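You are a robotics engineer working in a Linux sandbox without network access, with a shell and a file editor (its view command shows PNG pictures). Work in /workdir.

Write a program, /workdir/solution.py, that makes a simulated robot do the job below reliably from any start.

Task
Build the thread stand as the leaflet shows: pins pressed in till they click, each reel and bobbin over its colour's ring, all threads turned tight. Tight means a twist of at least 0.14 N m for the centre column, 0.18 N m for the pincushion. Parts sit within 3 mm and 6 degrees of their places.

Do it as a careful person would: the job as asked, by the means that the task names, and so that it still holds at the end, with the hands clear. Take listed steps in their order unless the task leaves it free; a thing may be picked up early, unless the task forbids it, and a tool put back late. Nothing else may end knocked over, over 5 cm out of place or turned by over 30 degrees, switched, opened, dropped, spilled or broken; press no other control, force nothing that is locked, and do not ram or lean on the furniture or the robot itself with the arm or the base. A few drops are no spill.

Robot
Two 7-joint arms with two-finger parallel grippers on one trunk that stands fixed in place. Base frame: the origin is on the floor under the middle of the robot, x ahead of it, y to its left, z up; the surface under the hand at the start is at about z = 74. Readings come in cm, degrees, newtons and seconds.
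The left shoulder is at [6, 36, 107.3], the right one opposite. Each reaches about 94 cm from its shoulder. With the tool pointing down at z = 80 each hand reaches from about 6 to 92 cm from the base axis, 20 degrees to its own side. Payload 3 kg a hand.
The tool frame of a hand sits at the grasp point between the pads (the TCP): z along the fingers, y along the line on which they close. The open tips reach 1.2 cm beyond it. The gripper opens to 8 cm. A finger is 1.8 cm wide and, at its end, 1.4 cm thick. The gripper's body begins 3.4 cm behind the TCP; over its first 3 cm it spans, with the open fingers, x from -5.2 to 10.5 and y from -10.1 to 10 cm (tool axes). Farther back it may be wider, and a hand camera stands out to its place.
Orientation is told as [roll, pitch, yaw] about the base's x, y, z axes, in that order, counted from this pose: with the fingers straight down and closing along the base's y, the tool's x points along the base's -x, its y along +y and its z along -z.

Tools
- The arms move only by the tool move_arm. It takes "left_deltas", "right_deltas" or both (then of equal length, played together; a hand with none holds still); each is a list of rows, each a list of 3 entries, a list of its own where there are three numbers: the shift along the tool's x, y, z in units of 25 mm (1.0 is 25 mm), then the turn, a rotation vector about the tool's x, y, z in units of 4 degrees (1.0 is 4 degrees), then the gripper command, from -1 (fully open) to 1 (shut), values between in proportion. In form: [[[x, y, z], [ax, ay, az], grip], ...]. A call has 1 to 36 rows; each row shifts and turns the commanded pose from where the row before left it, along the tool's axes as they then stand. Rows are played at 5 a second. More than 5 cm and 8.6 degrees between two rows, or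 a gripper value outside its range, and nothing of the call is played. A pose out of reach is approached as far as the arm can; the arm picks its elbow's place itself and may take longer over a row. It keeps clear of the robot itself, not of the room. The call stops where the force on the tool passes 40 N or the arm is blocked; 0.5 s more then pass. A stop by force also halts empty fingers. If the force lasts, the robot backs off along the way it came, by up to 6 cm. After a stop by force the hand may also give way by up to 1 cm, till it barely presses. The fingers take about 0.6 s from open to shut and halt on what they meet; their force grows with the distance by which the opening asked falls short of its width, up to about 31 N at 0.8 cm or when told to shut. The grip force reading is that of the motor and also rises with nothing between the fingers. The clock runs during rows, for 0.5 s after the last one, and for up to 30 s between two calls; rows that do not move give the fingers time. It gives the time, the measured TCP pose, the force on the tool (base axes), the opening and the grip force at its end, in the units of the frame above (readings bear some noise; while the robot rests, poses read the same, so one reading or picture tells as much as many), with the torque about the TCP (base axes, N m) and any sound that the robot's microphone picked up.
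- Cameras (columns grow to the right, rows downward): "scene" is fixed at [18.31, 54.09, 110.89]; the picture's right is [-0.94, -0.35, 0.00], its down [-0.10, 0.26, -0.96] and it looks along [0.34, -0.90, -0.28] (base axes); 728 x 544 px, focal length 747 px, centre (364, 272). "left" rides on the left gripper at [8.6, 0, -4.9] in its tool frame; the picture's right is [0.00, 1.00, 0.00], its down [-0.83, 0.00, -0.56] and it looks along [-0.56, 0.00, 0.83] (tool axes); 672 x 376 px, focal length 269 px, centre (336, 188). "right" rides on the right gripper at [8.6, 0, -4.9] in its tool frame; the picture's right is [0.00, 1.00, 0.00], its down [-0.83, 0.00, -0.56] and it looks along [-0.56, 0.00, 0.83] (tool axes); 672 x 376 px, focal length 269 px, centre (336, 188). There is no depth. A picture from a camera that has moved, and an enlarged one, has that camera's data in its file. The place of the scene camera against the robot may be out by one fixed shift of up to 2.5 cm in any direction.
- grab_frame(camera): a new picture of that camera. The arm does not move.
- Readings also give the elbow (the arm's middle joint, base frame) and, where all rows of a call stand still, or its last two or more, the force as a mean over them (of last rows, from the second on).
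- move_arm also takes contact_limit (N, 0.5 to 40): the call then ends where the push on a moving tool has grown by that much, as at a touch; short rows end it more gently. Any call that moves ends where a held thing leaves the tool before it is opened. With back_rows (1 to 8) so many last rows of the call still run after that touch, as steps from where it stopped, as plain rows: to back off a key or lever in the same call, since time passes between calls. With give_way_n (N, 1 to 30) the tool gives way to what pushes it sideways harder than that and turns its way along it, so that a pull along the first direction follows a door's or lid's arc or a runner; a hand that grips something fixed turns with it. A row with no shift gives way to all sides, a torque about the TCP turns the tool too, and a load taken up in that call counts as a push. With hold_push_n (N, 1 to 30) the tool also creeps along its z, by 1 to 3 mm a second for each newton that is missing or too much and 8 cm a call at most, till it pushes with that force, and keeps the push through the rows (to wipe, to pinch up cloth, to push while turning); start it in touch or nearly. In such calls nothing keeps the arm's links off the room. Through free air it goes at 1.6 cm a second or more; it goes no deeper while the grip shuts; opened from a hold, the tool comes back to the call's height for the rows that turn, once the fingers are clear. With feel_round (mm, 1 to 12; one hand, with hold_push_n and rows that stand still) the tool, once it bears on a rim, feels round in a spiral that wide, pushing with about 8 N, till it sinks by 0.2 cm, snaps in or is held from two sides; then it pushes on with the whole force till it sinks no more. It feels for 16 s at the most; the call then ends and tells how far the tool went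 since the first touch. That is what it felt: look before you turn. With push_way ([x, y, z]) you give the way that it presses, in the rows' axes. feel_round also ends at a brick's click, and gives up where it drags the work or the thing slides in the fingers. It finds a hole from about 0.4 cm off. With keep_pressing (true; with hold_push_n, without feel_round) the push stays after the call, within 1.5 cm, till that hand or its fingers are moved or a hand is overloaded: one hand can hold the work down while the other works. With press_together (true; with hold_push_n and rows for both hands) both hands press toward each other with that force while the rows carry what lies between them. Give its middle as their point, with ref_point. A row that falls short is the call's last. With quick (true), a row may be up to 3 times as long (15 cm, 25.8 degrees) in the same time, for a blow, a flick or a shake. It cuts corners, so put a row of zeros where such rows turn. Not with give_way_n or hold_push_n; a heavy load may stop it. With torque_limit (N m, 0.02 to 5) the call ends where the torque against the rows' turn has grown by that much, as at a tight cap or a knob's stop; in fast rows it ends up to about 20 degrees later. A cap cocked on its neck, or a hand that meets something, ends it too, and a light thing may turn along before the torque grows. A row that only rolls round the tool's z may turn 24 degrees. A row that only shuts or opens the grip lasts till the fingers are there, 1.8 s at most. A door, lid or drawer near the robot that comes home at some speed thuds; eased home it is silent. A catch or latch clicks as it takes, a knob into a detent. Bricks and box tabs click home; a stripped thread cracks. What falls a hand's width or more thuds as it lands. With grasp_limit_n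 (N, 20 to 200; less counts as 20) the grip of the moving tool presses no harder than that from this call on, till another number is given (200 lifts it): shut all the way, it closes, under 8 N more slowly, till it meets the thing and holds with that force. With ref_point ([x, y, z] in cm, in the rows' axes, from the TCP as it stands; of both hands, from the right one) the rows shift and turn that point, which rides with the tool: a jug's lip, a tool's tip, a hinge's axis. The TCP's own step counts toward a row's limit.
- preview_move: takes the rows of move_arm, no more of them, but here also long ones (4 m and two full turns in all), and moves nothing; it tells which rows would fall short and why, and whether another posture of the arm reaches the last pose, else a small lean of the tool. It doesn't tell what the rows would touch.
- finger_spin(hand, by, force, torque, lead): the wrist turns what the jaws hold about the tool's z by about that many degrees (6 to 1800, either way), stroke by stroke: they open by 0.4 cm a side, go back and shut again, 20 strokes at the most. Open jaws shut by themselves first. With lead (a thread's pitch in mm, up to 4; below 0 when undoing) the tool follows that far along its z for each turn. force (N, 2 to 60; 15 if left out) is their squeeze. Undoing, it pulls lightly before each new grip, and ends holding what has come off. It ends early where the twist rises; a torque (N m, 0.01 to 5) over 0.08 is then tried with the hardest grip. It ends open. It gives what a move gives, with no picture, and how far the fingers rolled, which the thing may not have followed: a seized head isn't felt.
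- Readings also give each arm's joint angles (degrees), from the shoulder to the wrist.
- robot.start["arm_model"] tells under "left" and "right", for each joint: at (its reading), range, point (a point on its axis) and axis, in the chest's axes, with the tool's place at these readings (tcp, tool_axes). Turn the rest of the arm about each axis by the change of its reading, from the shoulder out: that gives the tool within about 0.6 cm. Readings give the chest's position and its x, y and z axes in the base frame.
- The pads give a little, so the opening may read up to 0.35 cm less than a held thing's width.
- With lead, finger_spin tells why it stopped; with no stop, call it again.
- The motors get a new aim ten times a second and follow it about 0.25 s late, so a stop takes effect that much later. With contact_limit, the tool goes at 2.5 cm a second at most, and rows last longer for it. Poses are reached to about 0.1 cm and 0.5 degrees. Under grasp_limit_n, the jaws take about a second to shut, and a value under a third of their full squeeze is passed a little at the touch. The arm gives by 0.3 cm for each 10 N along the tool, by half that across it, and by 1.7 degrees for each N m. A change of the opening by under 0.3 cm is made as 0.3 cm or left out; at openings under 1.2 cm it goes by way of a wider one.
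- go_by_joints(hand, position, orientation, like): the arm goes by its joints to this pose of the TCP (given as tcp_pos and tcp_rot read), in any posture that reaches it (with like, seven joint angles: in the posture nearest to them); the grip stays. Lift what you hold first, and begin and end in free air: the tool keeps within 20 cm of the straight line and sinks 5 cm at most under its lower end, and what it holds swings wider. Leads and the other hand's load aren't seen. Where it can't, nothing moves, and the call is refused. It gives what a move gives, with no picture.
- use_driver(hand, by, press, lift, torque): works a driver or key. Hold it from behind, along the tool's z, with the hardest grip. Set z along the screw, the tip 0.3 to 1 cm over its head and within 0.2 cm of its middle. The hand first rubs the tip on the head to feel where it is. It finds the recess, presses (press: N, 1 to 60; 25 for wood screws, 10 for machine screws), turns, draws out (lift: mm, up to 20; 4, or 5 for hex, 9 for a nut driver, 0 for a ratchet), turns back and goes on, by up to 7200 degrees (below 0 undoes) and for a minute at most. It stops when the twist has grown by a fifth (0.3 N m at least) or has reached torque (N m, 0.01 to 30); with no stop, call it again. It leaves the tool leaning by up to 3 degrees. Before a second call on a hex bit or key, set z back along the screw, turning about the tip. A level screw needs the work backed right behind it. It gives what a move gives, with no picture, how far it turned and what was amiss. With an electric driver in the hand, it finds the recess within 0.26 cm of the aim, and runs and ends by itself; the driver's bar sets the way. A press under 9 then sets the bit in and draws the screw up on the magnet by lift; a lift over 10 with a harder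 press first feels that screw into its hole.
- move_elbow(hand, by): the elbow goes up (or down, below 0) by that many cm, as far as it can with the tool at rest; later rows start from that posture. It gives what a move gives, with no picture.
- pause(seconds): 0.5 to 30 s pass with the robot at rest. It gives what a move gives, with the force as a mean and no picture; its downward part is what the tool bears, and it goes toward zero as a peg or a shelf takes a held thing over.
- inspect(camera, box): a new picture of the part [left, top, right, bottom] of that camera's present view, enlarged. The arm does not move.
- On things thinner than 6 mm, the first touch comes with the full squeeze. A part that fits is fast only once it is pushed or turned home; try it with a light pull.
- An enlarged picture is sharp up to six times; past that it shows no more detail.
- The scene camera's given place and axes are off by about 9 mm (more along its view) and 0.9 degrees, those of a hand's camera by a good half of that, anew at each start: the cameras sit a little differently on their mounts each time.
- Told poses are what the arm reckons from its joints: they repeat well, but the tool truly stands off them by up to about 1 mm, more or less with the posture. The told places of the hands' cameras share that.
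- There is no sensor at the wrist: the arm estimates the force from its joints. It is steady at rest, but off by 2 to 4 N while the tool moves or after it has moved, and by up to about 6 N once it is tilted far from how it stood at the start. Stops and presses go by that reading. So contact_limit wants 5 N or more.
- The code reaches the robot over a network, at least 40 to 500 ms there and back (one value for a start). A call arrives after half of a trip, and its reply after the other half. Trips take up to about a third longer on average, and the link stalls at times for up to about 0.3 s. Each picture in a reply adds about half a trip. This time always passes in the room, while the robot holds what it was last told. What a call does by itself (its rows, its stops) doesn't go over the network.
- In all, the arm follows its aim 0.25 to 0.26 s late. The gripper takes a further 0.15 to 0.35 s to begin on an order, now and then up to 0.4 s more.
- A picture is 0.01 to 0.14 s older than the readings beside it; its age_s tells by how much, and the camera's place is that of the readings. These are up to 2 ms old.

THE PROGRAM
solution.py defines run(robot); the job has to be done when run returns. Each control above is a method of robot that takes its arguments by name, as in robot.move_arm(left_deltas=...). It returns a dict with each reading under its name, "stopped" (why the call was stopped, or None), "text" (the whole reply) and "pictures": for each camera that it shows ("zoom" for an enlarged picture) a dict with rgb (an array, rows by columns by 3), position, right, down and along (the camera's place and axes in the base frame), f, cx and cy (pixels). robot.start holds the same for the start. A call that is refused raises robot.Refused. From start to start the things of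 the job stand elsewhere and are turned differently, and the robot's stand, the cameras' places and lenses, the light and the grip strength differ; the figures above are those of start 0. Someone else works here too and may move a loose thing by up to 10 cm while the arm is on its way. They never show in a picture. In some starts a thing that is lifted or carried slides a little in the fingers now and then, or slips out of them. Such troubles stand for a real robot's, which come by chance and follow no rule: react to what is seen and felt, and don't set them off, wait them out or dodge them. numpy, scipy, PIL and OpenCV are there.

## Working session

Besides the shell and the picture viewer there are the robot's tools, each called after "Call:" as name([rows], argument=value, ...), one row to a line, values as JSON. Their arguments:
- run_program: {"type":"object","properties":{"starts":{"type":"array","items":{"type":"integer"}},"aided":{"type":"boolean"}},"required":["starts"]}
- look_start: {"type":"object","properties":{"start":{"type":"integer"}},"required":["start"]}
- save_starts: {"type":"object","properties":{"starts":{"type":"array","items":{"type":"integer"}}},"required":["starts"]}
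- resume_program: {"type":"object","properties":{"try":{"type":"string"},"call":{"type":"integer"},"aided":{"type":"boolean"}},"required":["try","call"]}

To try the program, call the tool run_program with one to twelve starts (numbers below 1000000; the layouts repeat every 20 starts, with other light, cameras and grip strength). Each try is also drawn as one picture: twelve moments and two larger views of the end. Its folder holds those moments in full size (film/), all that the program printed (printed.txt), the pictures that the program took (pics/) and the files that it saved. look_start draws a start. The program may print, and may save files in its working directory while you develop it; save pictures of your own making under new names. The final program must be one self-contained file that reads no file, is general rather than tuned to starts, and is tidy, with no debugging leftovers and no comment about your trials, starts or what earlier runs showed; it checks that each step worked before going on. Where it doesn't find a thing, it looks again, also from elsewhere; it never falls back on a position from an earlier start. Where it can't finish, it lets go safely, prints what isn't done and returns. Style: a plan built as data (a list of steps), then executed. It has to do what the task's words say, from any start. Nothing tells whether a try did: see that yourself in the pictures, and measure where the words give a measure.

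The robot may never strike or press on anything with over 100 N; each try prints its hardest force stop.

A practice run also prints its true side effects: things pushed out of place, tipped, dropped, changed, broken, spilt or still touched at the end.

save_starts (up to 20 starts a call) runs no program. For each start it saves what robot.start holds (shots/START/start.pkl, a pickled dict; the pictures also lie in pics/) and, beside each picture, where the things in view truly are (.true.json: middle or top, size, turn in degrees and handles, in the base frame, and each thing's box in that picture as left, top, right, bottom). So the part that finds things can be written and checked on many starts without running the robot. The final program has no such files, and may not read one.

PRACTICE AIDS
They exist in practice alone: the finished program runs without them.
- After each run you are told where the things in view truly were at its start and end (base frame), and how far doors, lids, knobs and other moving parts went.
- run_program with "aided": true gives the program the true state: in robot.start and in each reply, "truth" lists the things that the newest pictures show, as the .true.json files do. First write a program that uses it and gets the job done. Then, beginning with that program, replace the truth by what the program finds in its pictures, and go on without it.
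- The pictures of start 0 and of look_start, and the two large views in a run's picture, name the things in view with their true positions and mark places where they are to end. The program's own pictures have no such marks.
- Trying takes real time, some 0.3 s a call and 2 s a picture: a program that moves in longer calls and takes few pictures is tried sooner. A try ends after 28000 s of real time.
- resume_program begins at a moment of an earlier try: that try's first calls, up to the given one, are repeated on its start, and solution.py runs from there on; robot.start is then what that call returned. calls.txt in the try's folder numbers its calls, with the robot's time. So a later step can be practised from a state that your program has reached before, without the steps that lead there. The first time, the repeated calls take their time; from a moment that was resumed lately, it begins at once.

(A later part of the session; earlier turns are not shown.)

```bash
cd /workdir && cat build.sh && cat dev/tail.py && wc -l src/*.py
```

```text
#!/bin/bash
# ./build.sh [dev|final]
cd /workdir
python - <<'PY'
import glob, ast
s = "\n\n\n".join(open(f).read().strip("\n") for f in sorted(glob.glob("src/[0-9]*.py"))) + "\n"
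ast.parse(s); open("dev/sol.py", "w").write(s)
PY
[ "$1" = dev ] && cat dev/sol.py dev/tail.py > solution.py
[ "$1" = final ] && cp dev/sol.py solution.py
exit 0


# ================= DEV TAIL
import time as _time, pickle as _pickle, traceback as _tb, os as _os, re as _re
from PIL import Image as _Im, ImageDraw as _Dr
np.set_printoptions(precision=2, suppress=True, linewidth=200)
_S = dict(n=0, t=0, t0=_time.time(), job=None, pend=[], pics=0, truth={}, recs=[])
import builtins as _bi
def print(*a):
    t = ' '.join(map(str, a))
    with open('log.txt', 'a') as f: f.write(t + '\n')
    if t.startswith(('!!', '##', 'Not done', 'The thread', 'Traceback', '=== END')): _bi.print(t[:600] if t[0] == 'T' else f"{_S['n']} {t[:90]}")
def _f(v, d=2): return '[' + ' '.join(f'{x:.{d}f}' for x in np.ravel(v)) + ']'
def _tilt(t): return np.degrees(np.arctan2(t.frame[2, 0], -t.frame[2, 2]))
def _p(p): return 'None' if p is None else f'{_f(p.origin)} ax{_f(p.axis)}'
def _flush():
    job = _S['job']
    for n, tag, pic, arm, tool in _S['pend']:
        things = [t for t in job.bench.known() if hasattr(t.shape, 'marks')]
        if arm.load: things.append(arm.load.posed(tool @ arm.load.pose))
        k = 1.5
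        im = _Im.fromarray(np.clip(pic.raw, 0, 255).astype(np.uint8)).resize(tuple(int(v * k) for v in pic.size), _Im.LANCZOS); d = _Dr.Draw(im)
        for t in things:
            m = t.shape.marks(t.pose, pic.eye, 0.15); W = t.pose.at(m.points)
            px, _ = pic.project(W); ok = pic.shows(W, t.name)
            for (u, v), w in zip((px[ok] + 0.5) * k, m.weights[ok]): d.point([u, v], fill=(0, 255, 0) if w > 0.9 else (255, 0, 255))
        d.text((3, 3), f'{n} {tag}', fill=(255, 255, 255))
        im.save(f'o{n:03d}.jpg', quality=85)
    _S['pend'] = []
class _Robot:
    def __init__(s, r): s._r = r; s.start = r.start; s.Refused = r.Refused
    def __getattr__(s, name):
        def call(**kw):
            if name not in ('grab_frame', 'inspect'): _flush()
            _S['n'] += 1
            r = getattr(s._r, name)(**kw)
            for t in r.get('truth', []) or []: _S['truth'][t['name']] = t
            if r.get('truth'): _S['tlist'] = r['truth']
            if name in ('grab_frame', 'inspect'):
                _S['shot'] = {k: v for k, v in list(r['pictures'].values())[0].items() if k != 'rgb'}
                return r
            side = 'left' if 'left_deltas' in kw or kw.get('hand') == 'left' else 'right' if name != 'pause' else _S['job'].arm.side
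            rows = len(kw.get(side + '_deltas', [])); opts = {k: v for k, v in kw.items() if 'deltas' not in k and k != 'hand'}
            extra = [l for l in r['text'].split('\n') if not _re.match(r'(t|left_\w+( angles)?|right_\w+( angles)?|chest \w+):', l) and "picture" not in l and l.strip() and "mean force" not in l and "allow a turn" not in l and "stops so far" not in l]
            print(f"  {_S['n']:3d} t{r.get('t', 0):.0f} {side[0]} {name[:6]}{rows or ''} {opts or ''} {_f(r[side + '_tcp_pos'])} {_f(r[side + '_tcp_rot'], 1)} F{_f(r[side + '_ft_force'], 0)} w{r[side + '_grip_width']:.2f} J{_f(r[side + '_joint angles'], 0)} {' | '.join(extra)[:400].replace('the force on the tool changed by as much as was asked', 'touch').split('; the commanded')[0]}")
            return r
        return call
def _wrap(cls, name, show=None):
    old = getattr(cls, name)
    def new(self, *a, **k):
        t0 = _time.time(); r = old(self, *a, **k)
        print(f'   {name}', show(self, r, *a) if show else '', f'({_time.time() - t0:.0f}s)' if _time.time() - t0 > 3 else '')
        return r
    setattr(cls, name, new)
_init = Job.__init__
def _i(self, robot): _init(self, robot); _S['job'] = self
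Job.__init__ = _i
_look = Job.look
def _l(self, points=None):
    pic = _look(self, points); import sys
    tag = sys._getframe(1).f_code.co_name + '/' + sys._getframe(2).f_code.co_name
    _S['pend'].append((_S['n'], tag, pic, self.arm, self.arm.pose)); print(f"  {_S['n']:3d} picture {tag}")
    dump = lambda p: None if p is None else (np.array(p.origin), np.array(p.frame))
    a = self.arm; b = self.bench
    _S['recs'].append(dict(n=_S['n'], tag=tag, shot=_S['shot'], lens=pic.told.origin, side=a.side, mount=a.mount, balance=a.balance, tool=dump(a.pose), width=a.width,
        load=a.load and (a.load.name, dump(a.load.pose)), things={n: dump(t.pose) for n, t in b.things.items()},
        riders={n: (c, dump(p)) for n, (c, p) in b.riders.items()}, fixed=set(b.fixed), truth=dict(_S['truth']), tlist=_S.get('tlist'), note=_S.get('note')))
    return pic
Job.look = _l
_wrap(Bench, 'seek', lambda s, r, n, *a: f'{n} {r} {_p(s[n].pose)}' + (f' {_f(judge(s[n], a[0]))}' if r else ''))
_wrap(Bench, 'refit', lambda s, r, n, *a: f'{n} {r} {_p(s[n].pose)} {_f(judge(s[n], a[0]))}')
_wrap(Bench, 'track_stand', lambda s, r, p: f"{r} {_f(s['base'].pose.origin)} {bearing(s['base'].pose.frame[:, 0]):.1f} " + ' '.join(_f(np.array(judge(s[n], [p]))[[0, 2]]) for n in ('base', *s.riders) if judge(s[n], [p]).shown > 0.2))
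_wrap(Job, 'calibrate_camera', lambda s, r, *a: f"{s.arm.side} {_f(s.arm.mount)} {_f(s.arm.balance)} base {_f(s.bench['base'].pose.origin)} {bearing(s.bench['base'].pose.frame[:, 0]):.1f}")
_wrap(Job, 'measure_load', lambda s, r, p: f'{"SLID " if r else ""}{_p(s.arm.load.pose)} {_f(judge(s.arm.load.posed(s.arm.pose @ s.arm.load.pose), [p]))}')
_wrap(Job, 'pick', lambda s, r, t: f'{t.part.name} held {_p(s.arm.load.pose)}')
_wrap(Job, 'lower', lambda s, r, g, gap: f'{r} above {s.above(g):.2f} lead {g.lead:.2f} gap {gap:.2f} foot {_f((turn("z", -yaw_of(s.arm.pose)) @ (s.arm.held().pose.origin - g.pose.origin))[:2])} load {_f(s.arm.load.pose.origin)}')
_wrap(Planner, 'next_move', lambda s, t, p, g: t and (f'SHOVE {t.arm.side} {_f(t.start.origin)} to {_f(t.end.origin)} yaw {wrapped(yaw_of(t.start)):.0f} tilt {_tilt(t.start):.0f}' if isinstance(t, Shove) else f"{'PINCH ' if t.grip.top is None else ''}{t.part.name} {t.arm.side} cost {t.cost:.1f} yaw {wrapped(yaw_of(t.pick)):.0f} tilt {_tilt(t.pick):.0f} roll {roll_of(t.pick):.0f} {'direct' if t.goal is g else 'RELAY ' + _p(t.goal.pose)}"))
_co = Job.fit_part
def _c(self, step):
    print(f"=== {step.part} call {_S['n']} wall {_time.time() - _S['t0']:.0f}")
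    return _co(self, step)
Job.fit_part = _c
_ti = Trouble.__init__
Trouble.__init__ = lambda s, m: _ti(s, '!! ' + m)
_run = run
def run(robot):
    try: _run(_Robot(robot))
    except Exception: print(_tb.format_exc())
    _flush(); _pickle.dump(_S['recs'], open('recs.pkl', 'wb'))
    print(f"=== END calls {_S['n']} wall {_time.time() - _S['t0']:.0f}")
   377 src/10_shapes.py
   307 src/20_vision.py
   296 src/30_arm.py
   252 src/40_bench.py
   250 src/50_planner.py
   558 src/60_job.py
  2040 total
```

```bash
cd /workdir && cat src/60_job.py
```

```text
# ---------------------------------------------------------------- the job

# A part, how it is gripped, its seat on the base (place and height), the height at which it meets
# its pin, stud or hole, how it is finished there, and for a thread the torque in N m.
Step = namedtuple("Step", "part shape grip place height entry finish torque", defaults=[None])

COLUMN_GRIP = Grip(8.0, (5.8, 4.3, 2.8), (0, 0.6), (0,), 4.4, (1.9, 3.5))
PIN_GRIP = Grip(6.6, (4.5, 3.0, 6.0, 6.9), (0, 0.6, 0.95), (0,), 1.8, (EMPTY, 0.8),
                Grip(None, (1.15,), (1.6,), (0, 0.5, -0.5), 1.3, (EMPTY, 0.5)))
REEL_GRIP = Grip(3.8, (3.2, 2.1), (0, 0.6), (0,), 4.4, (2.6, 3.5),
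                 Grip(None, (2.1,), (0.3, 1.3), (0,), 5.4, (3.7, 4.5)))
BOBBIN_GRIP = Grip(1.5, (1.2, 0.6), (0, 0.6), (0,), 3.3, (1.6, 2.4),
                   Grip(None, (0.6,), (0.4, 1.1), (0,), 2.3, (0.7, 1.4)))
THIMBLE_GRIP = Grip(2.4, (1.9, 1.2), (0, 0.6), (0,), 2.9, (1.0, 2.0),
                    Grip(None, (1.1,), (0.5,), (0,), 3.3, (1.7, 2.5)))
DISH_GRIP = Grip(2.05, (2.05,), (0, 0.6), (4.6, -4.6), 2.2, (EMPTY, 0.8))
CUSHION_GRIP = Grip(2.9, (2.9,), (0, 0.6, 1.1), (0,), 5.4, (2.4, 4.5))
PIN_TIP, COLUMN_TIP = DECK - PIN_FOOT + PIN.height, DECK + COLUMN.height

PLAN = [
    Step("centre column", COLUMN, COLUMN_GRIP, CENTRE, DECK, DECK + STUD.height, "screw", 0.25),
    *[Step(f"pin for the {colour} ring", PIN, PIN_GRIP, ring, DECK - PIN_FOOT, DECK, "click")
      for colour, ring in RINGS.items()],
    *[Step(f"{colour} reel", reel_shape(colour), REEL_GRIP, ring, 2.5, PIN_TIP, "rest")
      for colour, ring in RINGS.items()],
    *[Step(f"{colour} bobbin", bobbin_shape(colour), BOBBIN_GRIP, ring, 6.7, PIN_TIP, "rest")
      for colour, ring in RINGS.items()],
    Step("thimble", THIMBLE, THIMBLE_GRIP, PEG_PLACE, DECK, DECK + PEG.height, "rest"),
    Step("button dish", DISH, DISH_GRIP, CENTRE, 10.7, COLUMN_TIP, "rest"),
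    Step("pincushion", CUSHION, CUSHION_GRIP, CENTRE, 11.2, COLUMN_TIP, "screw", 0.3),
]

# The gaps, the steepest slant and the bite of the goal, for each way of finishing.
FINISHES = {"rest": ((0.1, 0.5, 0.9), 65, 0.8), "click": ((0,), 12, 0.35), "screw": ((0,), 0, 0.35)}
# Looks over the bench before anything is known, as TCP place, yaw and tilt.
FIRST_LOOKS = [((41, -36, 107), 0, 0), ((41, -4, 107), 0, 0), ((48, -22, 107), 0, 15), ((44, -48, 107), 25, -5),
               ((46, -12, 107), -30, 0), ((46, -30, 112), -15, 5)]
# Closer looks, as a place on the table seen from the rack, distance and tilt.
CLOSER_LOOKS = [((-11, y), 27, 30) for y in (5, -18, -41)] + [((7, y), 30, 15) for y in (-41, -18, 5)]
# Looks for a thing that has left its place, as distance, yaw and tilt; each group adds to those before it.
SEARCH_LOOKS = [((22, -35, 20), (22, 35, 20), (22, 100, 10)), ((22, -100, 10),), ((28, 0, 5),)]
SEARCH_YAWS = (35, -35, 90, -90, 0, 140)
CHECK_LOOKS = ((14, 45, 20), (14, -45, 20))
# The stand is looked over after these steps: before the dish hides a part of it, and at the end.
REVIEW_AFTER, REVIEW_LOOKS = ("thimble", "pincushion"), ((26, -70, -10), (26, 0, -10), (26, 70, -10))
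# Steps aside, along and across the hand, with which a part that stops at the mouth feels for its way in.
HOPS = np.array(sorted(lattice(spread(-0.8, 0.8, 0.05), spread(-0.5, 0.5, 0.05), [0]),
                       key=lambda hop: length(hop * [0.65, 1, 0])))
ATTEMPTS, REPEATS = 24, 8  # How often a step is tried, and how often it may fail in the same way.


def on_base(step):
    return Pose((*step.place, step.height))


class Job:
    """Carries out the steps, checking each one."""

    def __init__(self, robot):
        self.arms = [Arm(robot, "right"), Arm(robot, "left")]
        self.arm, self.grip, self.site = self.arms[0], None, None
        self.regrips, self.search_yaws = Counter(), cycle(SEARCH_YAWS)
        self.bench = Bench([Thing(step.part, step.shape) for step in PLAN])
        self.planner = Planner(self.bench, self.arms[:1], {step.part: step.grip for step in PLAN})

    def use(self, arm):
        """Makes this arm the working one, with the other out of its way."""
        for other in self.arms:
            if other is not arm and apart(other.pose, other.home)[0] > 5:
                other.travel(other.home, self.bench.cloud())
        self.arm = arm

    # ------------------------------------------------------------ looking

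    def look(self, points=None):
        picture = self.arm.picture(points)
        self.bench.cover([picture], *([self.arm.held()] if self.arm.load else []))
        return picture

    def look_at(self, target, distance, yaw, tilt, points=None):
        self.arm.travel(self.planner.viewpoint(self.arm, target, distance, yaw, tilt), self.bench.cloud())
        return self.look(points)

    def looks_round(self, target, views, points=None, back=0):
        """Pictures of the target from these distances, yaws and tilts; the yaw counts from the arm's own heading."""
        heading = bearing(target - self.arm.shoulder)
        return [self.look_at(target, distance + back, heading + yaw, tilt, points) for distance, yaw, tilt in views]

    def closer_looks(self, yaw=0):
        return [self.look_at(self.site.at((*place, 0)), distance, yaw, tilt) for place, distance, tilt in CLOSER_LOOKS]

    def balance_colours(self, pictures):
        self.arm.balance = colour_balance(self.bench["base"], pictures)
        for picture in pictures:
            picture.rebalance(self.arm.balance)

    def calibrate_camera(self, earlier=()):
        """Finds the mount error and the colour cast of the working arm's camera."""
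        base = self.bench["base"]
        pictures = [*earlier, *self.looks_round(base.centre, ((20, -75, -5), (27, 0, 15), (20, 75, -5)), base.skin)]
        self.bench.cover(pictures)
        showing = [picture for picture in pictures if picture.shows(base.skin, "base").mean() > 0.5]
        mount, base = calibrate(base, showing)
        if judge(base, showing).edges < 0.6:
            raise Trouble("the base's rings don't match from one picture to the next")
        self.arm.mount = mount
        self.bench.put(base)
        self.balance_colours(pictures)
        for picture in pictures:
            picture.remount(mount)
        return pictures

    def find_fittings(self):
        """Finds the base, the rack and the leaflet, from as many places as that takes; gives the pictures."""
        bench, pictures = self.bench, []
        for place, yaw, tilt in FIRST_LOOKS:
            self.arm.travel(Pose(place, hand_frame(yaw, tilt)), bench.cloud(), 0)
            pictures.append(self.look())
            if len(pictures) > 1 and bench.seek("base", pictures, np.array([58, -22]), 36):
                self.balance_colours(pictures)
                if (bench.seek("rack", pictures, bench["base"].centre, 40)
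                        and bench.seek("leaflet", pictures, bench["rack"].pose.at((25, -22, 0)), 22, LIKELY)):
                    return pictures
        raise Trouble("the base, the rack and the leaflet are not all in sight")

    def survey(self):
        """Finds everything on the bench with the right arm's camera, which it calibrates on the way."""
        bench = self.bench
        for arm in self.arms:
            arm.rise(106)
        for step in PLAN:
            bench.forget(step.part)
        self.use(self.arms[0])
        pictures = self.find_fittings()
        self.site = bench["rack"].pose
        bench.put(bench["next job"].posed(self.site))
        pictures = self.calibrate_camera(pictures + self.closer_looks())
        bench.refit("leaflet", pictures, 2)
        if not bench.refit("rack", pictures, 2):
            raise Trouble("the rack is not where it first seemed to be")
        for step, hole in zip((step for step in PLAN if step.shape is PIN), RACK_HOLES):
            bench.mount(step.part, "rack", Pose((*hole, RACK_TOP - PIN_FOOT)))
        self.seek_everywhere(pictures)
        bench.mark_work_area()
        return True

    def enlist_left_arm(self):
        self.use(self.arms[1])
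        self.calibrate_camera()
        self.planner.arms = self.arms
        return True

    def lost(self):
        return [name for name in self.bench.lost() if not self.arm.load or name != self.arm.load.name]

    def seek_everywhere(self, pictures):
        for name in sorted(self.lost(), key=lambda name: -self.bench[name].shape.size):
            self.bench.seek(name, pictures, self.site.at((0, -18, 0)), 44)

    def seek_near(self, name):
        """Looks for a thing round its last place, from more and more sides; each find is checked from close by."""
        arm, bench, pictures = self.arm, self.bench, []
        target, size = np.append(bench.last_seen[name][:2], TABLE), bench[name].shape.size
        arm.rise(TABLE + 18 + size)
        arm.grip(0)
        for views in SEARCH_LOOKS:
            pictures += self.looks_round(target, views, back=size)
            if bench.seek(name, pictures, target, 15, LIKELY):
                pictures += (close := self.looks_round(bench[name].centre, CHECK_LOOKS, bench[name].skin, size))
                if not bench.refit(name, close):
                    bench.forget(name)
                elif merit(judge(bench[name], close)) > FOUND:
                    return
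        if bench[name].pose is None:
            bench.last_seen[name] = target

    def check_round(self, place):
        """Looks round a place where the hand met something, and forgets the things that are no longer there."""
        self.arm.rise(TABLE + 22)
        pictures = self.looks_round(place * LEVEL + TABLE * UP, SEARCH_LOOKS[0], back=4)
        for name in {name for picture in pictures for name in self.bench.missing(picture)}:
            self.bench.forget(name)

    def find_lost(self, *needed):
        """Looks for all things whose places are not known; the needed ones and the base have to turn up."""
        bench = self.bench
        while self.arm.bumps and bench["base"].pose is not None:
            self.check_round(self.arm.bumps.pop())
        for name in self.lost():
            if name in bench.last_seen:
                self.seek_near(name)
        for _ in range(2):
            if self.lost() and not self.arm.load:
                self.use(self.arms[0])
                self.seek_everywhere(self.closer_looks(next(self.search_yaws)))
        for name in ("base", *needed):
            if bench[name].pose is None:
                raise Trouble(f"the {name} is nowhere in sight")

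    def doubt(self, names, reason):
        """Forgets where these things are, so that they are looked for before the next try."""
        for name in names:
            self.bench.forget(name)
        return Trouble(reason)

    # ------------------------------------------------------------ handling

    def pick(self, transfer):
        self.use(transfer.arm)
        arm, bench, name, tool = self.arm, self.bench, transfer.part.name, transfer.pick
        grip = self.grip = transfer.grip
        arm.travel(tool.raised(HOVER), bench.cloud(), grip.opening)
        picture = self.look()
        carrier = bench.riders.pop(name, [None])[0]
        bench.put(transfer.part)
        gone = bench.missing(picture) if bench.refit(name, [picture]) else [name]
        if name in gone and carrier == "rack" and not bench.refit("rack", [picture]):
            gone.append("rack")
        if gone:
            raise self.doubt(gone, f"not in the expected place: {', '.join(gone)}")
        part = bench[name]
        tool = following(tool, transfer.part.pose, part.pose)
        if apart(tool, transfer.pick)[1] > 12 or hand_room(tool[None], grip.opening, bench.cloud(name))[0] < 0.1:
            arm.failures.append(transfer.pick)
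            raise Trouble(f"the {name} lies otherwise than the grip was planned for")
        arm.glide(tool.raised(HOVER))
        arm.glide(tool.raised(0.12), contact_limit=10)
        if apart(arm.pose, tool)[0] > 0.45:
            arm.failures.append(tool)
            arm.bumps.append(tool.origin)
            raise Trouble(f"the fingers don't get down to the {name}")
        arm.settle(tool, 0.09)
        arm.grip(0)
        if not grip.widths[0] < arm.width < grip.widths[1]:
            arm.grip(grip.opening)
            arm.failures.append(tool)
            raise self.doubt([name], f"the fingers missed the {name}")
        held = arm.pose.inverse() @ part.pose
        arm.load = part.posed(held.shifted((0, (tool.inverse() @ part.pose).origin[1] - held.origin[1], 0)))
        bench.forget(name)

    def shove(self, move):
        """Pushes a part out of a tight place; it has to be looked for afterwards."""
        self.use(move.arm)
        arm, bench = self.arm, self.bench
        arm.travel(move.start.raised(HOVER), bench.cloud(), 0)
        arm.failures.append(move.start)
        if not arm.glide(move.start, contact_limit=10)["stopped"]:
            arm.glide(move.end, 0.3, contact_limit=10)
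            bench.put(move.part)
        arm.glide(arm.aim.raised(HOVER))
        bench.forget(move.part.name)

    def tool_for(self, pose):
        """The tool pose, turned as little as can be, that brings the load's foot and axis to this pose."""
        return following(self.arm.pose, self.arm.held().pose, pose)

    def measure_load(self, picture):
        """Corrects the load's pose in the fingers; one that has swung or shifted far there is to be gripped anew."""
        held = self.arm.held()
        share = min(1, judge(held, [picture]).shown / ENOUGH)
        if share < 0.55:
            return
        poses, heights = shifts(0.6, 0.1) @ held.pose, spread(-0.9, 0.6, 0.15)
        seen, score = search(held, [poses], [picture], 0.12, ways((0.1, 0.1, 0)), 2)
        slid, slid_score = search(held, map(poses.raised, heights), [picture], 0.12, ways((0.1, 0.1, 0.2)), 2)
        if slid_score > score + 0.1:
            seen, score = slid, slid_score
        shifted = score < FOUND * share or length((seen.centre - held.centre) * LEVEL) > 0.22 + 0.12 * held.shape.radius
        if shifted and self.regrips[held.name] < 3:
            raise self.shed(f"the {held.name} has shifted in the fingers")
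        if score > GONE:
            self.arm.load = held.posed(self.arm.pose.inverse() @ seen.pose)

    def take_depth(self, goal):
        """The load touches down beside the goal's mouth: that tells its depth along the camera's line of sight."""
        arm = self.arm
        error, sight = self.above(goal) - goal.lead + 0.05, arm.load.centre - CAMERA.origin
        if 0.1 < abs(error) < 1.8:
            arm.load = arm.load.posed(arm.load.pose.shifted(-error * sight / (arm.pose.frame @ sight)[2]))
        arm.glide(arm.aim.raised(LIFT))

    def line_up(self, goal):
        """Brings the load over its goal, seeing both in one picture; gives the goal as it is seen now."""
        arm, bench = self.arm, self.bench
        from_base, mounted = bench["base"].pose.inverse() @ goal.pose, bench.over_deck(goal.pose.origin)
        for _ in range(4):
            picture = self.look(np.vstack([arm.held().skin, goal.pose.at(circle(3, goal.lead, 8))]))
            self.measure_load(picture)
            if mounted:
                if not bench.track_stand(picture):
                    raise self.doubt(["base"], "the base is not where it was")
                goal = goal._replace(pose=bench["base"].pose @ from_base)
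            tool = self.tool_for(goal.pose.raised(goal.lead + LIFT))
            if length((tool.origin - arm.pose.origin) * LEVEL) < 0.35 and apart(tool, arm.pose)[1] < 3:
                break
            arm.glide(tool, contact_limit=10)
        return goal

    def above(self, goal):
        """How far the load's foot is above its goal."""
        return self.arm.held().pose.height - goal.pose.height

    def lower(self, goal, gap):
        """Lowers the load till it touches or is that gap above its goal; tells whether it is past the mouth."""
        surely_in = max(goal.lead - goal.bite, gap + 0.25)
        for force in (7, 13):
            self.arm.glide(self.arm.aim.raised(gap - self.above(goal)), 0.2, contact_limit=force)
            if not surely_in <= self.above(goal) < goal.lead - 0.18:
                break
        return self.above(goal) < surely_in

    def aim_load(self, goal, misses):
        """Brings the load's foot just over the spot nearest to the goal's mouth that is not among the misses."""
        arm, foot = self.arm, self.arm.load.pose.origin
        hops = HOPS @ turn("z", yaw_of(arm.aim)).T
        for miss in misses:
            hops = hops[length((goal.pose.origin + hops - miss.at(foot)) * LEVEL) > 0.14]
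        tool = self.tool_for(goal.pose.shifted(hops[0]).raised(goal.lead + 0.4))
        arm.dip(tool)
        arm.settle(tool, 0.05, foot)

    def engage(self, goal, gap):
        """Gets the load onto its pin or into its hole, by sight and then by feel; gives the goal as last seen."""
        arm, misses = self.arm, []
        for touches in (1, 6, 8, 10):
            goal = self.line_up(goal)
            for _ in range(touches):
                self.aim_load(goal, misses)
                if self.lower(goal, gap):
                    return goal
                misses.append(arm.pose)
            self.take_depth(goal)
        raise self.shed(f"the {arm.load.name} doesn't go in")

    def let_go(self, pose=None):
        """Opens the fingers; the load is then taken to be at this pose, or else where it was held."""
        part = self.arm.unload()
        self.bench.put(part if pose is None else part.posed(pose))
        self.arm.grip(self.grip.opening)

    def stand(self, goal):
        """Leaves the load standing at the goal, as far down as it went."""
        self.let_go(goal.pose.raised(self.above(goal) * self.bench.over_deck(goal.pose.origin)))

    def carry(self, goals):
        """Takes the load to just over the first of the goals that it can reach; gives that goal and the gap."""
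        for goal in goals:
            if placing := self.planner.placing(self.arm, goal, self.grip):
                place, gap = placing
                self.arm.travel(place.raised(goal.lead + LIFT - gap), self.bench.cloud())
                return goal, gap
        raise Trouble(f"there is no place to put the {self.arm.load.name} down")

    def set_down(self, *wished):
        """Puts any load down on the way, at the goal wished for or else wherever there is room."""
        if self.arm.load:
            goal, gap = self.carry(chain(wished, *self.planner.stops(self.arm.held())))
            if standing(goal.pose) and not goal.lean:
                self.stand(self.engage(goal, gap - 0.1))
            else:
                self.arm.glide(self.arm.aim.raised(gap - LIFT), 0.2, contact_limit=7)
                self.let_go(goal.pose)
        return True

    def touch_down(self):
        """Lowers the load straight down till it bears on something, and lets go of it there."""
        self.arm.glide(self.arm.aim.raised(TABLE - 1 - self.arm.held().skin[:, 2].min()), 0.2, contact_limit=7)
        self.let_go()

    def shed(self, reason):
        """Leaves a load that is badly held on the free table, to be looked for and gripped anew."""
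        name, (uprights, beds) = self.arm.load.name, self.planner.table_goals(self.arm.held())
        self.regrips[name] += 1
        self.carry(beds + uprights)
        self.touch_down()
        return self.doubt([name], reason)

    # ------------------------------------------------------------ finishing

    def seat(self, step):
        return Goal(self.bench["base"].pose @ on_base(step), step.entry - step.height, *FINISHES[step.finish])

    def looks_seated(self, step, pictures):
        """Whether the pictures show the step's part on its seat."""
        part = self.bench[step.part].posed(self.seat(step).pose)
        seen = fit(part, pictures, ways((0.05, 0.05, 0.3)), (0.3, 0.15, 0.06))
        least = LIKELY if step.shape is PIN else SURE
        return merit(judge(seen, pictures)) > least and length(seen.centre - part.centre) < 0.3

    def leave(self, step, goal):
        """Lets go of the part, and looks whether it stays on its seat."""
        arm, bench = self.arm, self.bench
        self.let_go(goal.pose)
        arm.glide(arm.aim.raised(3.5), 1)
        picture = self.look(np.vstack([bench[step.part].skin, goal.pose.at(circle(3, 0, 8))]))
        bench.track_stand(picture)
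        if not self.looks_seated(step, [picture]):
            raise self.doubt([step.part], f"the {step.part} is not seen on its seat")

    def rest(self, step, goal, gap):
        """Leaves the part on its seat; one that sticks on the way is pushed on if it is still held straight."""
        for _ in range(2):
            if self.above(goal) > gap + 0.25:
                self.measure_load(self.look(self.arm.held().skin))
                self.lower(goal, gap)
        self.leave(step, goal)

    def click(self, step, goal, gap):
        """Presses the pin in till it is heard to click, or else is both felt and seen to be home."""
        if any("snap" in self.arm.rest(8, hold_push_n=force)["text"] for force in (20, 25, 30)):
            self.let_go()
        elif self.above(goal) < 0.2:
            self.leave(step, goal)
        else:
            raise Trouble(f"the {step.part} doesn't click")

    def screw(self, step, goal, gap):
        """Turns the part till it is tight; a thread that binds before the part can be down is undone again."""
        arm, due = self.arm, 3600 * self.above(goal) / THREAD_PITCH
        self.bench.put(arm.unload())
        rolled, tight = arm.screw(max(due, 0) + 1000, step.torque)
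        early = tight and rolled < due - 700
        if early:
            arm.screw(-rolled - 180, 1.5 * step.torque)
        arm.grip(step.grip.opening)
        if early or not tight:
            raise self.doubt([step.part], f"the {step.part} doesn't run home on its thread")

    # ------------------------------------------------------------ the steps

    def bring_out(self, step):
        """Moves the step's part, if need be, out of a place where the growing stand would wall it in."""
        self.set_down()
        self.find_lost()
        part, later = self.bench[step.part], Planner(self.bench.copy(), self.planner.arms, self.planner.grips)
        if part not in self.bench.loose():
            return True
        for earlier in PLAN[:PLAN.index(step)]:
            later.bench.mount(earlier.part, "base", on_base(earlier))
        cost_now, cost_later = (least_cost(planner.picks(part, step.grip)) for planner in (self.planner, later))
        if cost_later > max(cost_now + 1, 3):
            if transfer := self.planner.relay(part, step.grip, later.onward(step.grip, self.seat(step))):
                self.pick(transfer)
                self.set_down(transfer.goal)
        return True

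    def fetch(self, step):
        """Picks the step's part up; tells whether that grip takes it to its seat, or else puts it down on the way."""
        goal = self.seat(step)
        move = self.planner.next_move(self.bench[step.part], goal)
        if not move:
            raise self.doubt([step.part], f"no grip on the {step.part} leads to its place")
        if isinstance(move, Shove):
            self.shove(move)
            return False
        self.pick(move)
        if move.goal is not goal:
            self.set_down(move.goal)
        return move.goal is goal

    def deliver(self, step):
        """Fits the load to the step's seat; tells whether it could, or else puts it down to grip it anew."""
        arm, goal = self.arm, self.seat(step)
        if arm.load.name != step.part or not self.planner.placing(arm, goal, self.grip):
            arm.failures.append(arm.aim)
            self.set_down()
            return False
        goal, gap = self.carry([goal])
        goal = self.engage(goal, gap)
        if step.finish != "rest" and length(arm.load.pose.origin * LEVEL) > 0.3:
            self.stand(goal)
            return False
        getattr(self, step.finish)(step, goal, gap)
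        return True

    def finish_in_place(self, step):
        """Finishes a part that is found on its seat's pin or stud, or in its hole; tells whether it is such a one."""
        part, goal = self.bench[step.part], self.seat(step)
        offset, highest = part.pose.origin - goal.pose.origin, 0.3 if step.finish == "rest" else goal.lead
        if not standing(part.pose) or length(offset * LEVEL) > 0.4 or offset[2] > highest:
            return False
        if step.finish != "rest":
            if not (transfer := self.planner.transfer(part, step.grip, goal._replace(steepest=0))):
                raise self.doubt([step.part], f"there is no room to grip the {step.part}")
            self.pick(transfer)
            getattr(self, step.finish)(step, goal, 0)
        return True

    def fit_part(self, step):
        """Moves the step's part to its seat, or one stop nearer to it; tells whether it is seated."""
        if self.arm.load:
            self.find_lost()
            seated = self.deliver(step)
        else:
            self.find_lost(step.part)
            seated = self.finish_in_place(step) or self.fetch(step) and self.deliver(step)
        if seated:
            self.bench.mount(step.part, "base", on_base(step))
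            if step.finish != "rest" or step.shape is DISH:
                self.bench.fixed.add(step.part)
        return seated

    def review(self, to_do):
        """Looks round the stand; the steps whose parts no longer rest on their seats are to be done again."""
        bench, done = self.bench, [step for step in PLAN if step not in to_do]
        points = np.vstack([bench[step.part].skin for step in done])
        pictures = self.looks_round(bench["base"].centre + 5 * UP, REVIEW_LOOKS, points)
        for step in reversed(done):
            showing = [picture for picture in pictures if judge(bench[step.part], [picture]).shown > 0.5]
            if step.part not in bench.fixed and showing and not self.looks_seated(step, showing):
                print(self.doubt([step.part], f"the {step.part} is no longer on its seat"))
                to_do.insert(0, step)
        return True

    def withdraw(self):
        """Puts down whatever is still held, and takes the hands clear."""
        if not self.persist(self.set_down, attempts=3) and self.arm.load:
            self.touch_down()
        self.arm.rise(TABLE + 30)
        self.arm.travel(self.arm.home, self.bench.cloud())
        return True

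    def persist(self, action, *arguments, attempts=ATTEMPTS):
        """Repeats the action, whatever goes wrong, till it tells that it has worked; tells whether it ever did."""
        troubles = Counter()
        while attempts and REPEATS not in troubles.values():
            attempts -= 1
            try:
                if action(*arguments):
                    return True
            except Slipped as slip:
                print(slip)
                self.bench.last_seen[slip.part.name] = slip.part.centre
                self.arm.grip(self.arm.width + 1)
            except Exception as trouble:
                print(trouble)
                troubles[str(trouble)] += 1
        return False

    def work_off(self, to_do):
        """Does the steps in their order, up to the first that can't be done."""
        reviews = set(REVIEW_AFTER)
        while to_do and self.persist(self.fit_part, to_do[0]):
            if (done := to_do.pop(0).part) in reviews:
                reviews.remove(done)
                self.persist(self.review, to_do, attempts=2)


def run(robot):
    job, to_do = Job(robot), list(PLAN)
    if job.persist(job.survey, attempts=4):
        job.persist(job.enlist_left_arm, attempts=2)
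        for step in PLAN:
            job.persist(job.bring_out, step, attempts=4)
        job.work_off(to_do)
    job.persist(job.withdraw, attempts=2)
    print("Not done: " + ", ".join(step.part for step in to_do) if to_do else "The thread stand is built.")
```

```bash
cd /workdir && cat src/40_bench.py
```

```text
# ---------------------------------------------------------------- the bench

SLIDE, SLIDE_AND_TURN, TUMBLE = ways((0.5, 0.5, 0)), ways((0.5, 0.5, 0), (0, 0, 5)), ways((0.5, 0.5, 0.3), (5, 5, 5))
SURE, FOUND, LIKELY, GONE = 0.5, 0.42, 0.28, 0.22
SPINDLES = (PIN, STUD, PEG, COLUMN)


class Relief:
    """The heights of the table and of the points on it, on a grid round a centre."""

    def __init__(self, cloud, centre, reach, cell):
        self.cell, self.count = cell, 2 * int(reach / cell) + 1
        self.corner, self.margin = centre[:2] - self.count // 2 * cell, int(8 / cell)
        self.heights = np.full([self.count + 2 * self.margin] * 2, TABLE, np.float32)
        cells = np.round((cloud[:, :2] - self.corner) / cell).astype(int) + self.margin
        inside = ((cells >= 0) & (cells < len(self.heights))).all(1)
        np.maximum.at(self.heights, tuple(cells[inside].T), cloud[inside, 2])
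        patch, steps = np.ones([int(0.8 / cell) // 2 * 2 + 3] * 2, np.uint8), np.arange(self.count) - self.count // 2
        self.heights = cv2.morphologyEx(self.heights, cv2.MORPH_CLOSE, patch)
        self.within = np.hypot(steps[:, None], steps) * cell <= reach

    def landing(self, points):
        """For each cell, the height of these points' origin when they are let down there till they rest."""
        points = points[np.argsort(points[:, 2])]
        cells = np.round(points[:, :2] / self.cell).astype(int) + self.margin
        cells, first = np.unique(cells, axis=0, return_index=True)
        heights = np.zeros((self.count, self.count), np.float32)
        for (row, column), depth in zip(cells, np.float32(points[first, 2])):
            np.maximum(heights, self.heights[row:row + self.count, column:column + self.count] - depth, out=heights)
        return heights

    def settled(self, shape, frames, floor):
        """The poses in which the shape rests on that floor or lower, and tips no further along the row of frames."""
        balance = shape.skin.mean(0)
        slim = (shape.skin - balance) * [1, 0.5, 1]  # It may lie touching its neighbours.
        heights = np.array([self.landing(slim @ frame.T) for frame in frames])
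        stable = self.within & (heights + (frames[:, 2] @ slim.T).min(1)[:, None, None] < floor + 0.3)
        if len(frames) > 1:
            stable[[0, -1]] = False
            stable[1:-1] &= (heights[1:-1] <= heights[:-2]) & (heights[1:-1] < heights[2:])
        frame, row, column = np.nonzero(stable)
        places = self.corner + self.cell * np.column_stack([row, column])
        places = np.column_stack([places, heights[frame, row, column]])
        return Pose(places - (frames @ balance)[frame], frames[frame])


def stances(shape):
    """Rows of frames for each way in which a turned shape may rest: standing, lying or leaning, and on its head."""
    headings = turn("z", np.arange(0, 360, 8 if shape is PIN else 12 if shape.size > 2 else 20))
    lying = headings[:, None] @ turn("y", np.arange(10, 96 if shape.reversible else 171, 5))
    upright_frame, inverted = [turn("y", [0])], [turn("y", [180])]
    if shape in (COLUMN, PIN):
        return [lying, upright_frame]
    return [upright_frame, lying] + [inverted] * (not shape.reversible)


def stud_end_settled(column, pictures):
    """The lying column, turned end for end if it and its stud match the pictures clearly better that way."""
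    def evidence(one):
        stud = Thing(one.name, STUD, one.pose @ Pose((0, 0, COLUMN.height - STUD.height)))
        return 3 * merit(judge(one, pictures)) + judge(stud, pictures).edges

    other = column.posed(column.pose @ Pose((0, 0, 8.5), turn("x", 180)))
    return other if evidence(other) > evidence(column) + 0.1 else column


class Bench:
    """What is where. Riders keep their pose on the base or on the rack; fixed ones can't shift on it."""

    def __init__(self, parts):
        fittings = [Thing("base", BASE), Thing("rack", RACK), Thing("leaflet", LEAFLET), Thing("stud", STUD),
                    Thing("peg", PEG), Thing("next job", NEXT_JOB)]
        self.things = {thing.name: thing for thing in fittings + parts}
        self.riders = {"stud": ("base", Pose((*CENTRE, DECK))), "peg": ("base", Pose((*PEG_PLACE, DECK)))}
        self.fixed = {"stud", "peg"}
        self.last_seen, self.work_area = {}, None

    def __getitem__(self, name):
        return self.things[name]

    def put(self, thing):
        self.things[thing.name] = thing
        for name, (carrier, pose) in self.riders.items():
            if carrier == thing.name:
                self.things[name] = self[name].posed(thing.pose and thing.pose @ pose)
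        if thing.pose is not None:
            self.last_seen[thing.name] = thing.centre

    def mount(self, name, carrier, pose):
        self.riders[name] = carrier, pose
        self.put(self[carrier])
        self.last_seen[name] = self[name].centre

    def forget(self, name):
        self.riders.pop(name, None)
        self.put(self[name].posed(None))

    def known(self):
        return [thing for thing in self.things.values() if thing.pose is not None]

    def lost(self):
        return [name for name, thing in self.things.items() if thing.pose is None and name not in self.riders]

    def loose(self):
        return [thing for thing in self.known() if isinstance(thing.shape, Turned) and thing.name not in self.riders]

    def copy(self):
        twin = Bench([])
        twin.things, twin.riders, twin.fixed = dict(self.things), dict(self.riders), set(self.fixed)
        twin.work_area = self.work_area
        return twin

    def cloud(self, *without):
        return np.vstack([np.zeros((1, 3))] + [thing.skin for thing in self.known() if thing.name not in without])

    def cover(self, pictures, *extra):
        for picture in pictures:
            picture.cover([*(thing for thing in self.known() if thing.shape is not NEXT_JOB), *extra])

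    def over_deck(self, points):
        return (np.abs(self["base"].pose.inverse().at(points)[..., :2]) < (9.5, 6.6)).all(-1)

    def free_holes(self):
        """The poses of a pin in each empty hole of the base and of the rack."""
        poses = [self[carrier].pose @ Pose((*place, height - PIN_FOOT))
                 for carrier, places, height in (("base", RINGS.values(), DECK), ("rack", RACK_HOLES, RACK_TOP))
                 for place in places if self[carrier].pose is not None]
        pins = [thing.pose.origin for thing in self.known() if thing.shape is PIN]
        return [pose for pose in poses if all(length((pose.origin - pin) * LEVEL) > 1 for pin in pins)]

    def stack_top(self, spindle):
        """The height up to which parts are stacked on the spindle."""
        tops = [thing.pose.height + thing.shape.hub_height for thing in self.known() if thing.name in self.riders
                and thing.shape not in SPINDLES and length((thing.pose.origin - spindle.pose.origin) * LEVEL) < 0.5]
        return max(tops, default=spindle.pose.height + PIN_FOOT * (spindle.shape is PIN))

    def perches(self, shape):
        """The poses in which the shape may stick in a hole, or hang on a pin, a stud or the peg."""
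        if shape is PIN:
            return [hole.raised(np.array([0, 0.3, 0.6])) for hole in self.free_holes()]
        spindles = [thing for thing in self.known() if thing.name in self.riders and thing.shape in SPINDLES]
        spans = [(thing.pose, self.stack_top(thing) - thing.pose.height, thing.shape.height) for thing in spindles]
        return [pose.raised(spread(low, high, 0.3)) for pose, low, high in spans if low < high]

    def possible(self, shape, poses):
        """Those poses that are not on the leaflet, and not in the place of a known thing of the same shape."""
        centres = poses.at(shape.middle)
        behind, beside, _ = self["leaflet"].pose.inverse().at(centres).T
        free = (behind < 0) | (np.abs(beside) > 21)
        for twin in self.known():
            if twin.shape is shape:
                free &= (length(centres - twin.centre) > 3) | (poses.axis @ twin.pose.axis < 0.75)
        return poses[free]

    def trials(self, thing, centre, reach):
        """The ways to look for the thing, the likeliest first: batches of poses, their coarseness and their freedom."""
        shape = thing.shape
        if isinstance(shape, Board):
            yaws = {BASE: np.arange(0, 360, 7.5), RACK: np.arange(-90, 90, 6), LEAFLET: np.arange(-30, 31, 2.5)}[shape]
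            coarseness = 1.0 if shape is LEAFLET else 0.75
            places, freedom = around(centre, reach, coarseness), ways((1, 1, 0.02 if shape is RACK else 0.5), (0, 0, 5))
            yield (resting(shape, places, frame, TABLE) for frame in turn("z", yaws)), coarseness, freedom
            return
        perches = [poses for poses in self.perches(shape) if length(poses.origin[0, :2] - centre[:2]) < reach]
        if perches and thing.name in self.last_seen:
            yield perches, 0.3, ways((0.1, 0.1, 0.4), (2, 2, 0))
        coarseness, cloud = 0.3 if shape is PIN else float(np.clip(0.3 * shape.size, 0.35, 0.7)), self.cloud("next job")
        for floor in [TABLE + DECK] + [self[name].pose.height + 2 for name in self.riders if self[name].shape is DISH]:
            relief = Relief(cloud[cloud[:, 2] < floor + 8], centre, reach, coarseness)
            for rows in stances(shape):
                batches = (self.possible(shape, relief.settled(shape, row, floor)) for row in rows)
                yield batches, coarseness, TUMBLE if len(rows) > 1 else SLIDE

    def bedded(self, part):
        """The part, laid flat on the table or on the deck if it seems to lie about so."""
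        on_deck = self.over_deck(part.skin).all()
        frame = turn("z", bearing(part.pose.axis)) @ part.shape.lying
        flat = part.posed(resting(part.shape, part.centre[None, :2], frame, TABLE + DECK * on_deck)[0])
        alike = angle_between(flat.pose.axis, part.pose.axis) < 7 and length(flat.centre - part.centre) < 0.3
        return flat if alike else part

    def accept(self, thing, pictures):
        if isinstance(thing.shape, Board):
            thing = thing.posed(Pose(np.append(thing.pose.origin[:2], TABLE), thing.pose.frame))
        elif not standing(thing.pose):
            thing = self.bedded(stud_end_settled(thing, pictures) if thing.shape is COLUMN else thing)
        self.put(thing)

    def seek(self, name, pictures, centre, reach, to_beat=FOUND):
        """Searches the pictures for the thing within reach of the centre; tells whether it was found."""
        self.forget(name)
        self.cover(pictures)
        best = None
        for batches, coarseness, freedom in self.trials(self[name], centre, reach):
            found, score = search(self[name], batches, pictures, coarseness, freedom)
            if score > to_beat:
                best, to_beat = found, score + 0.05
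            if to_beat > 0.65:
                break
        if best:
            self.accept(best, pictures)
        return bool(best)

    def refit(self, name, pictures, reach=1.0):
        """Corrects the thing's pose by the pictures; tells whether they show it near its known place."""
        thing = self[name]
        lying = isinstance(thing.shape, Turned) and abs(thing.pose.axis[2]) < 0.95
        turning = lying or isinstance(thing.shape, Board)
        angles = (-6, -3, 0, 3, 6) if turning else (0,)
        turns = [thing.pose.turned(turn("z", angle), thing.centre) for angle in angles]
        freedom = TUMBLE if lying and len(pictures) > 1 else SLIDE_AND_TURN if turning else SLIDE
        found, score = search(thing, [shifts(reach, 0.25) @ pose for pose in turns], pictures, 0.3, freedom, 2)
        if score > LIKELY:
            self.accept(found, pictures)
        return score > LIKELY

    def missing(self, picture):
        """The names of the movable things that the picture should show but doesn't."""
        movable = self.loose() + [thing for thing in self.known() if thing.shape is RACK]
        matches = {thing.name: judge(thing, [picture]) for thing in movable if length(thing.centre - picture.eye) < 32}
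        doubtful = [name for name, match in matches.items() if match.shown > 0.75 and merit(match) < GONE]
        gone = [name for name in doubtful if not self.refit(name, [picture])]
        return gone if self.copy().track_stand(picture) else gone + ["base"]

    def track_stand(self, *pictures):
        """Corrects the base's pose by its rings and by what is fixed to it; tells whether it is there."""
        base, riders = self["base"], [name for name, (carrier, _) in self.riders.items() if carrier == "base"]
        fixed = [self[name] for name in riders if name in self.fixed]
        self.put(fit(base, pictures, ways((0.15, 0.15, 0), (0, 0, 0.3)), (0.4, 0.2, 0.1, 0.05), fixed))
        edges, _, shown = np.array([judge(self[name], pictures) for name in ["base"] + riders]).T
        weights = np.append(5, np.ones(len(riders)))
        there = weights @ shown < 0.5 or weights @ (edges * np.maximum(shown, ENOUGH)) > 0.3 * weights @ shown
        if not there:
            self.put(base)
        return there

    def mark_work_area(self):
        """Notes the places that lie between the parts, and so surely on the table."""
        corners = np.array([thing.centre[:2] for thing in self.known() if isinstance(thing.shape, Turned)])
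        places = lattice(*(spread(low, high, 1.5) for low, high in zip(corners.min(0), corners.max(0))))
        self.work_area = places[Delaunay(corners, qhull_options="QJ").find_simplex(places) >= 0]

    def free_spots(self, part):
        """Places in the work area with room to set the part down; best first."""
        places, cloud = self.work_area, self.cloud(part.name)
        room = cKDTree(cloud[:, :2]).query(places)[0] - part.shape.radius
        cost = length(places - part.centre[:2]) + length(places - self["base"].centre[:2]) - 5 * np.minimum(room, 6)
        spots = []
        for index in np.argsort(cost):
            if room[index] > 1.8 and all(length(places[index] - spot) > 7 for spot in spots):
                spots.append(places[index])
        return [np.append(spot, TABLE) for spot in spots[:12]]
```

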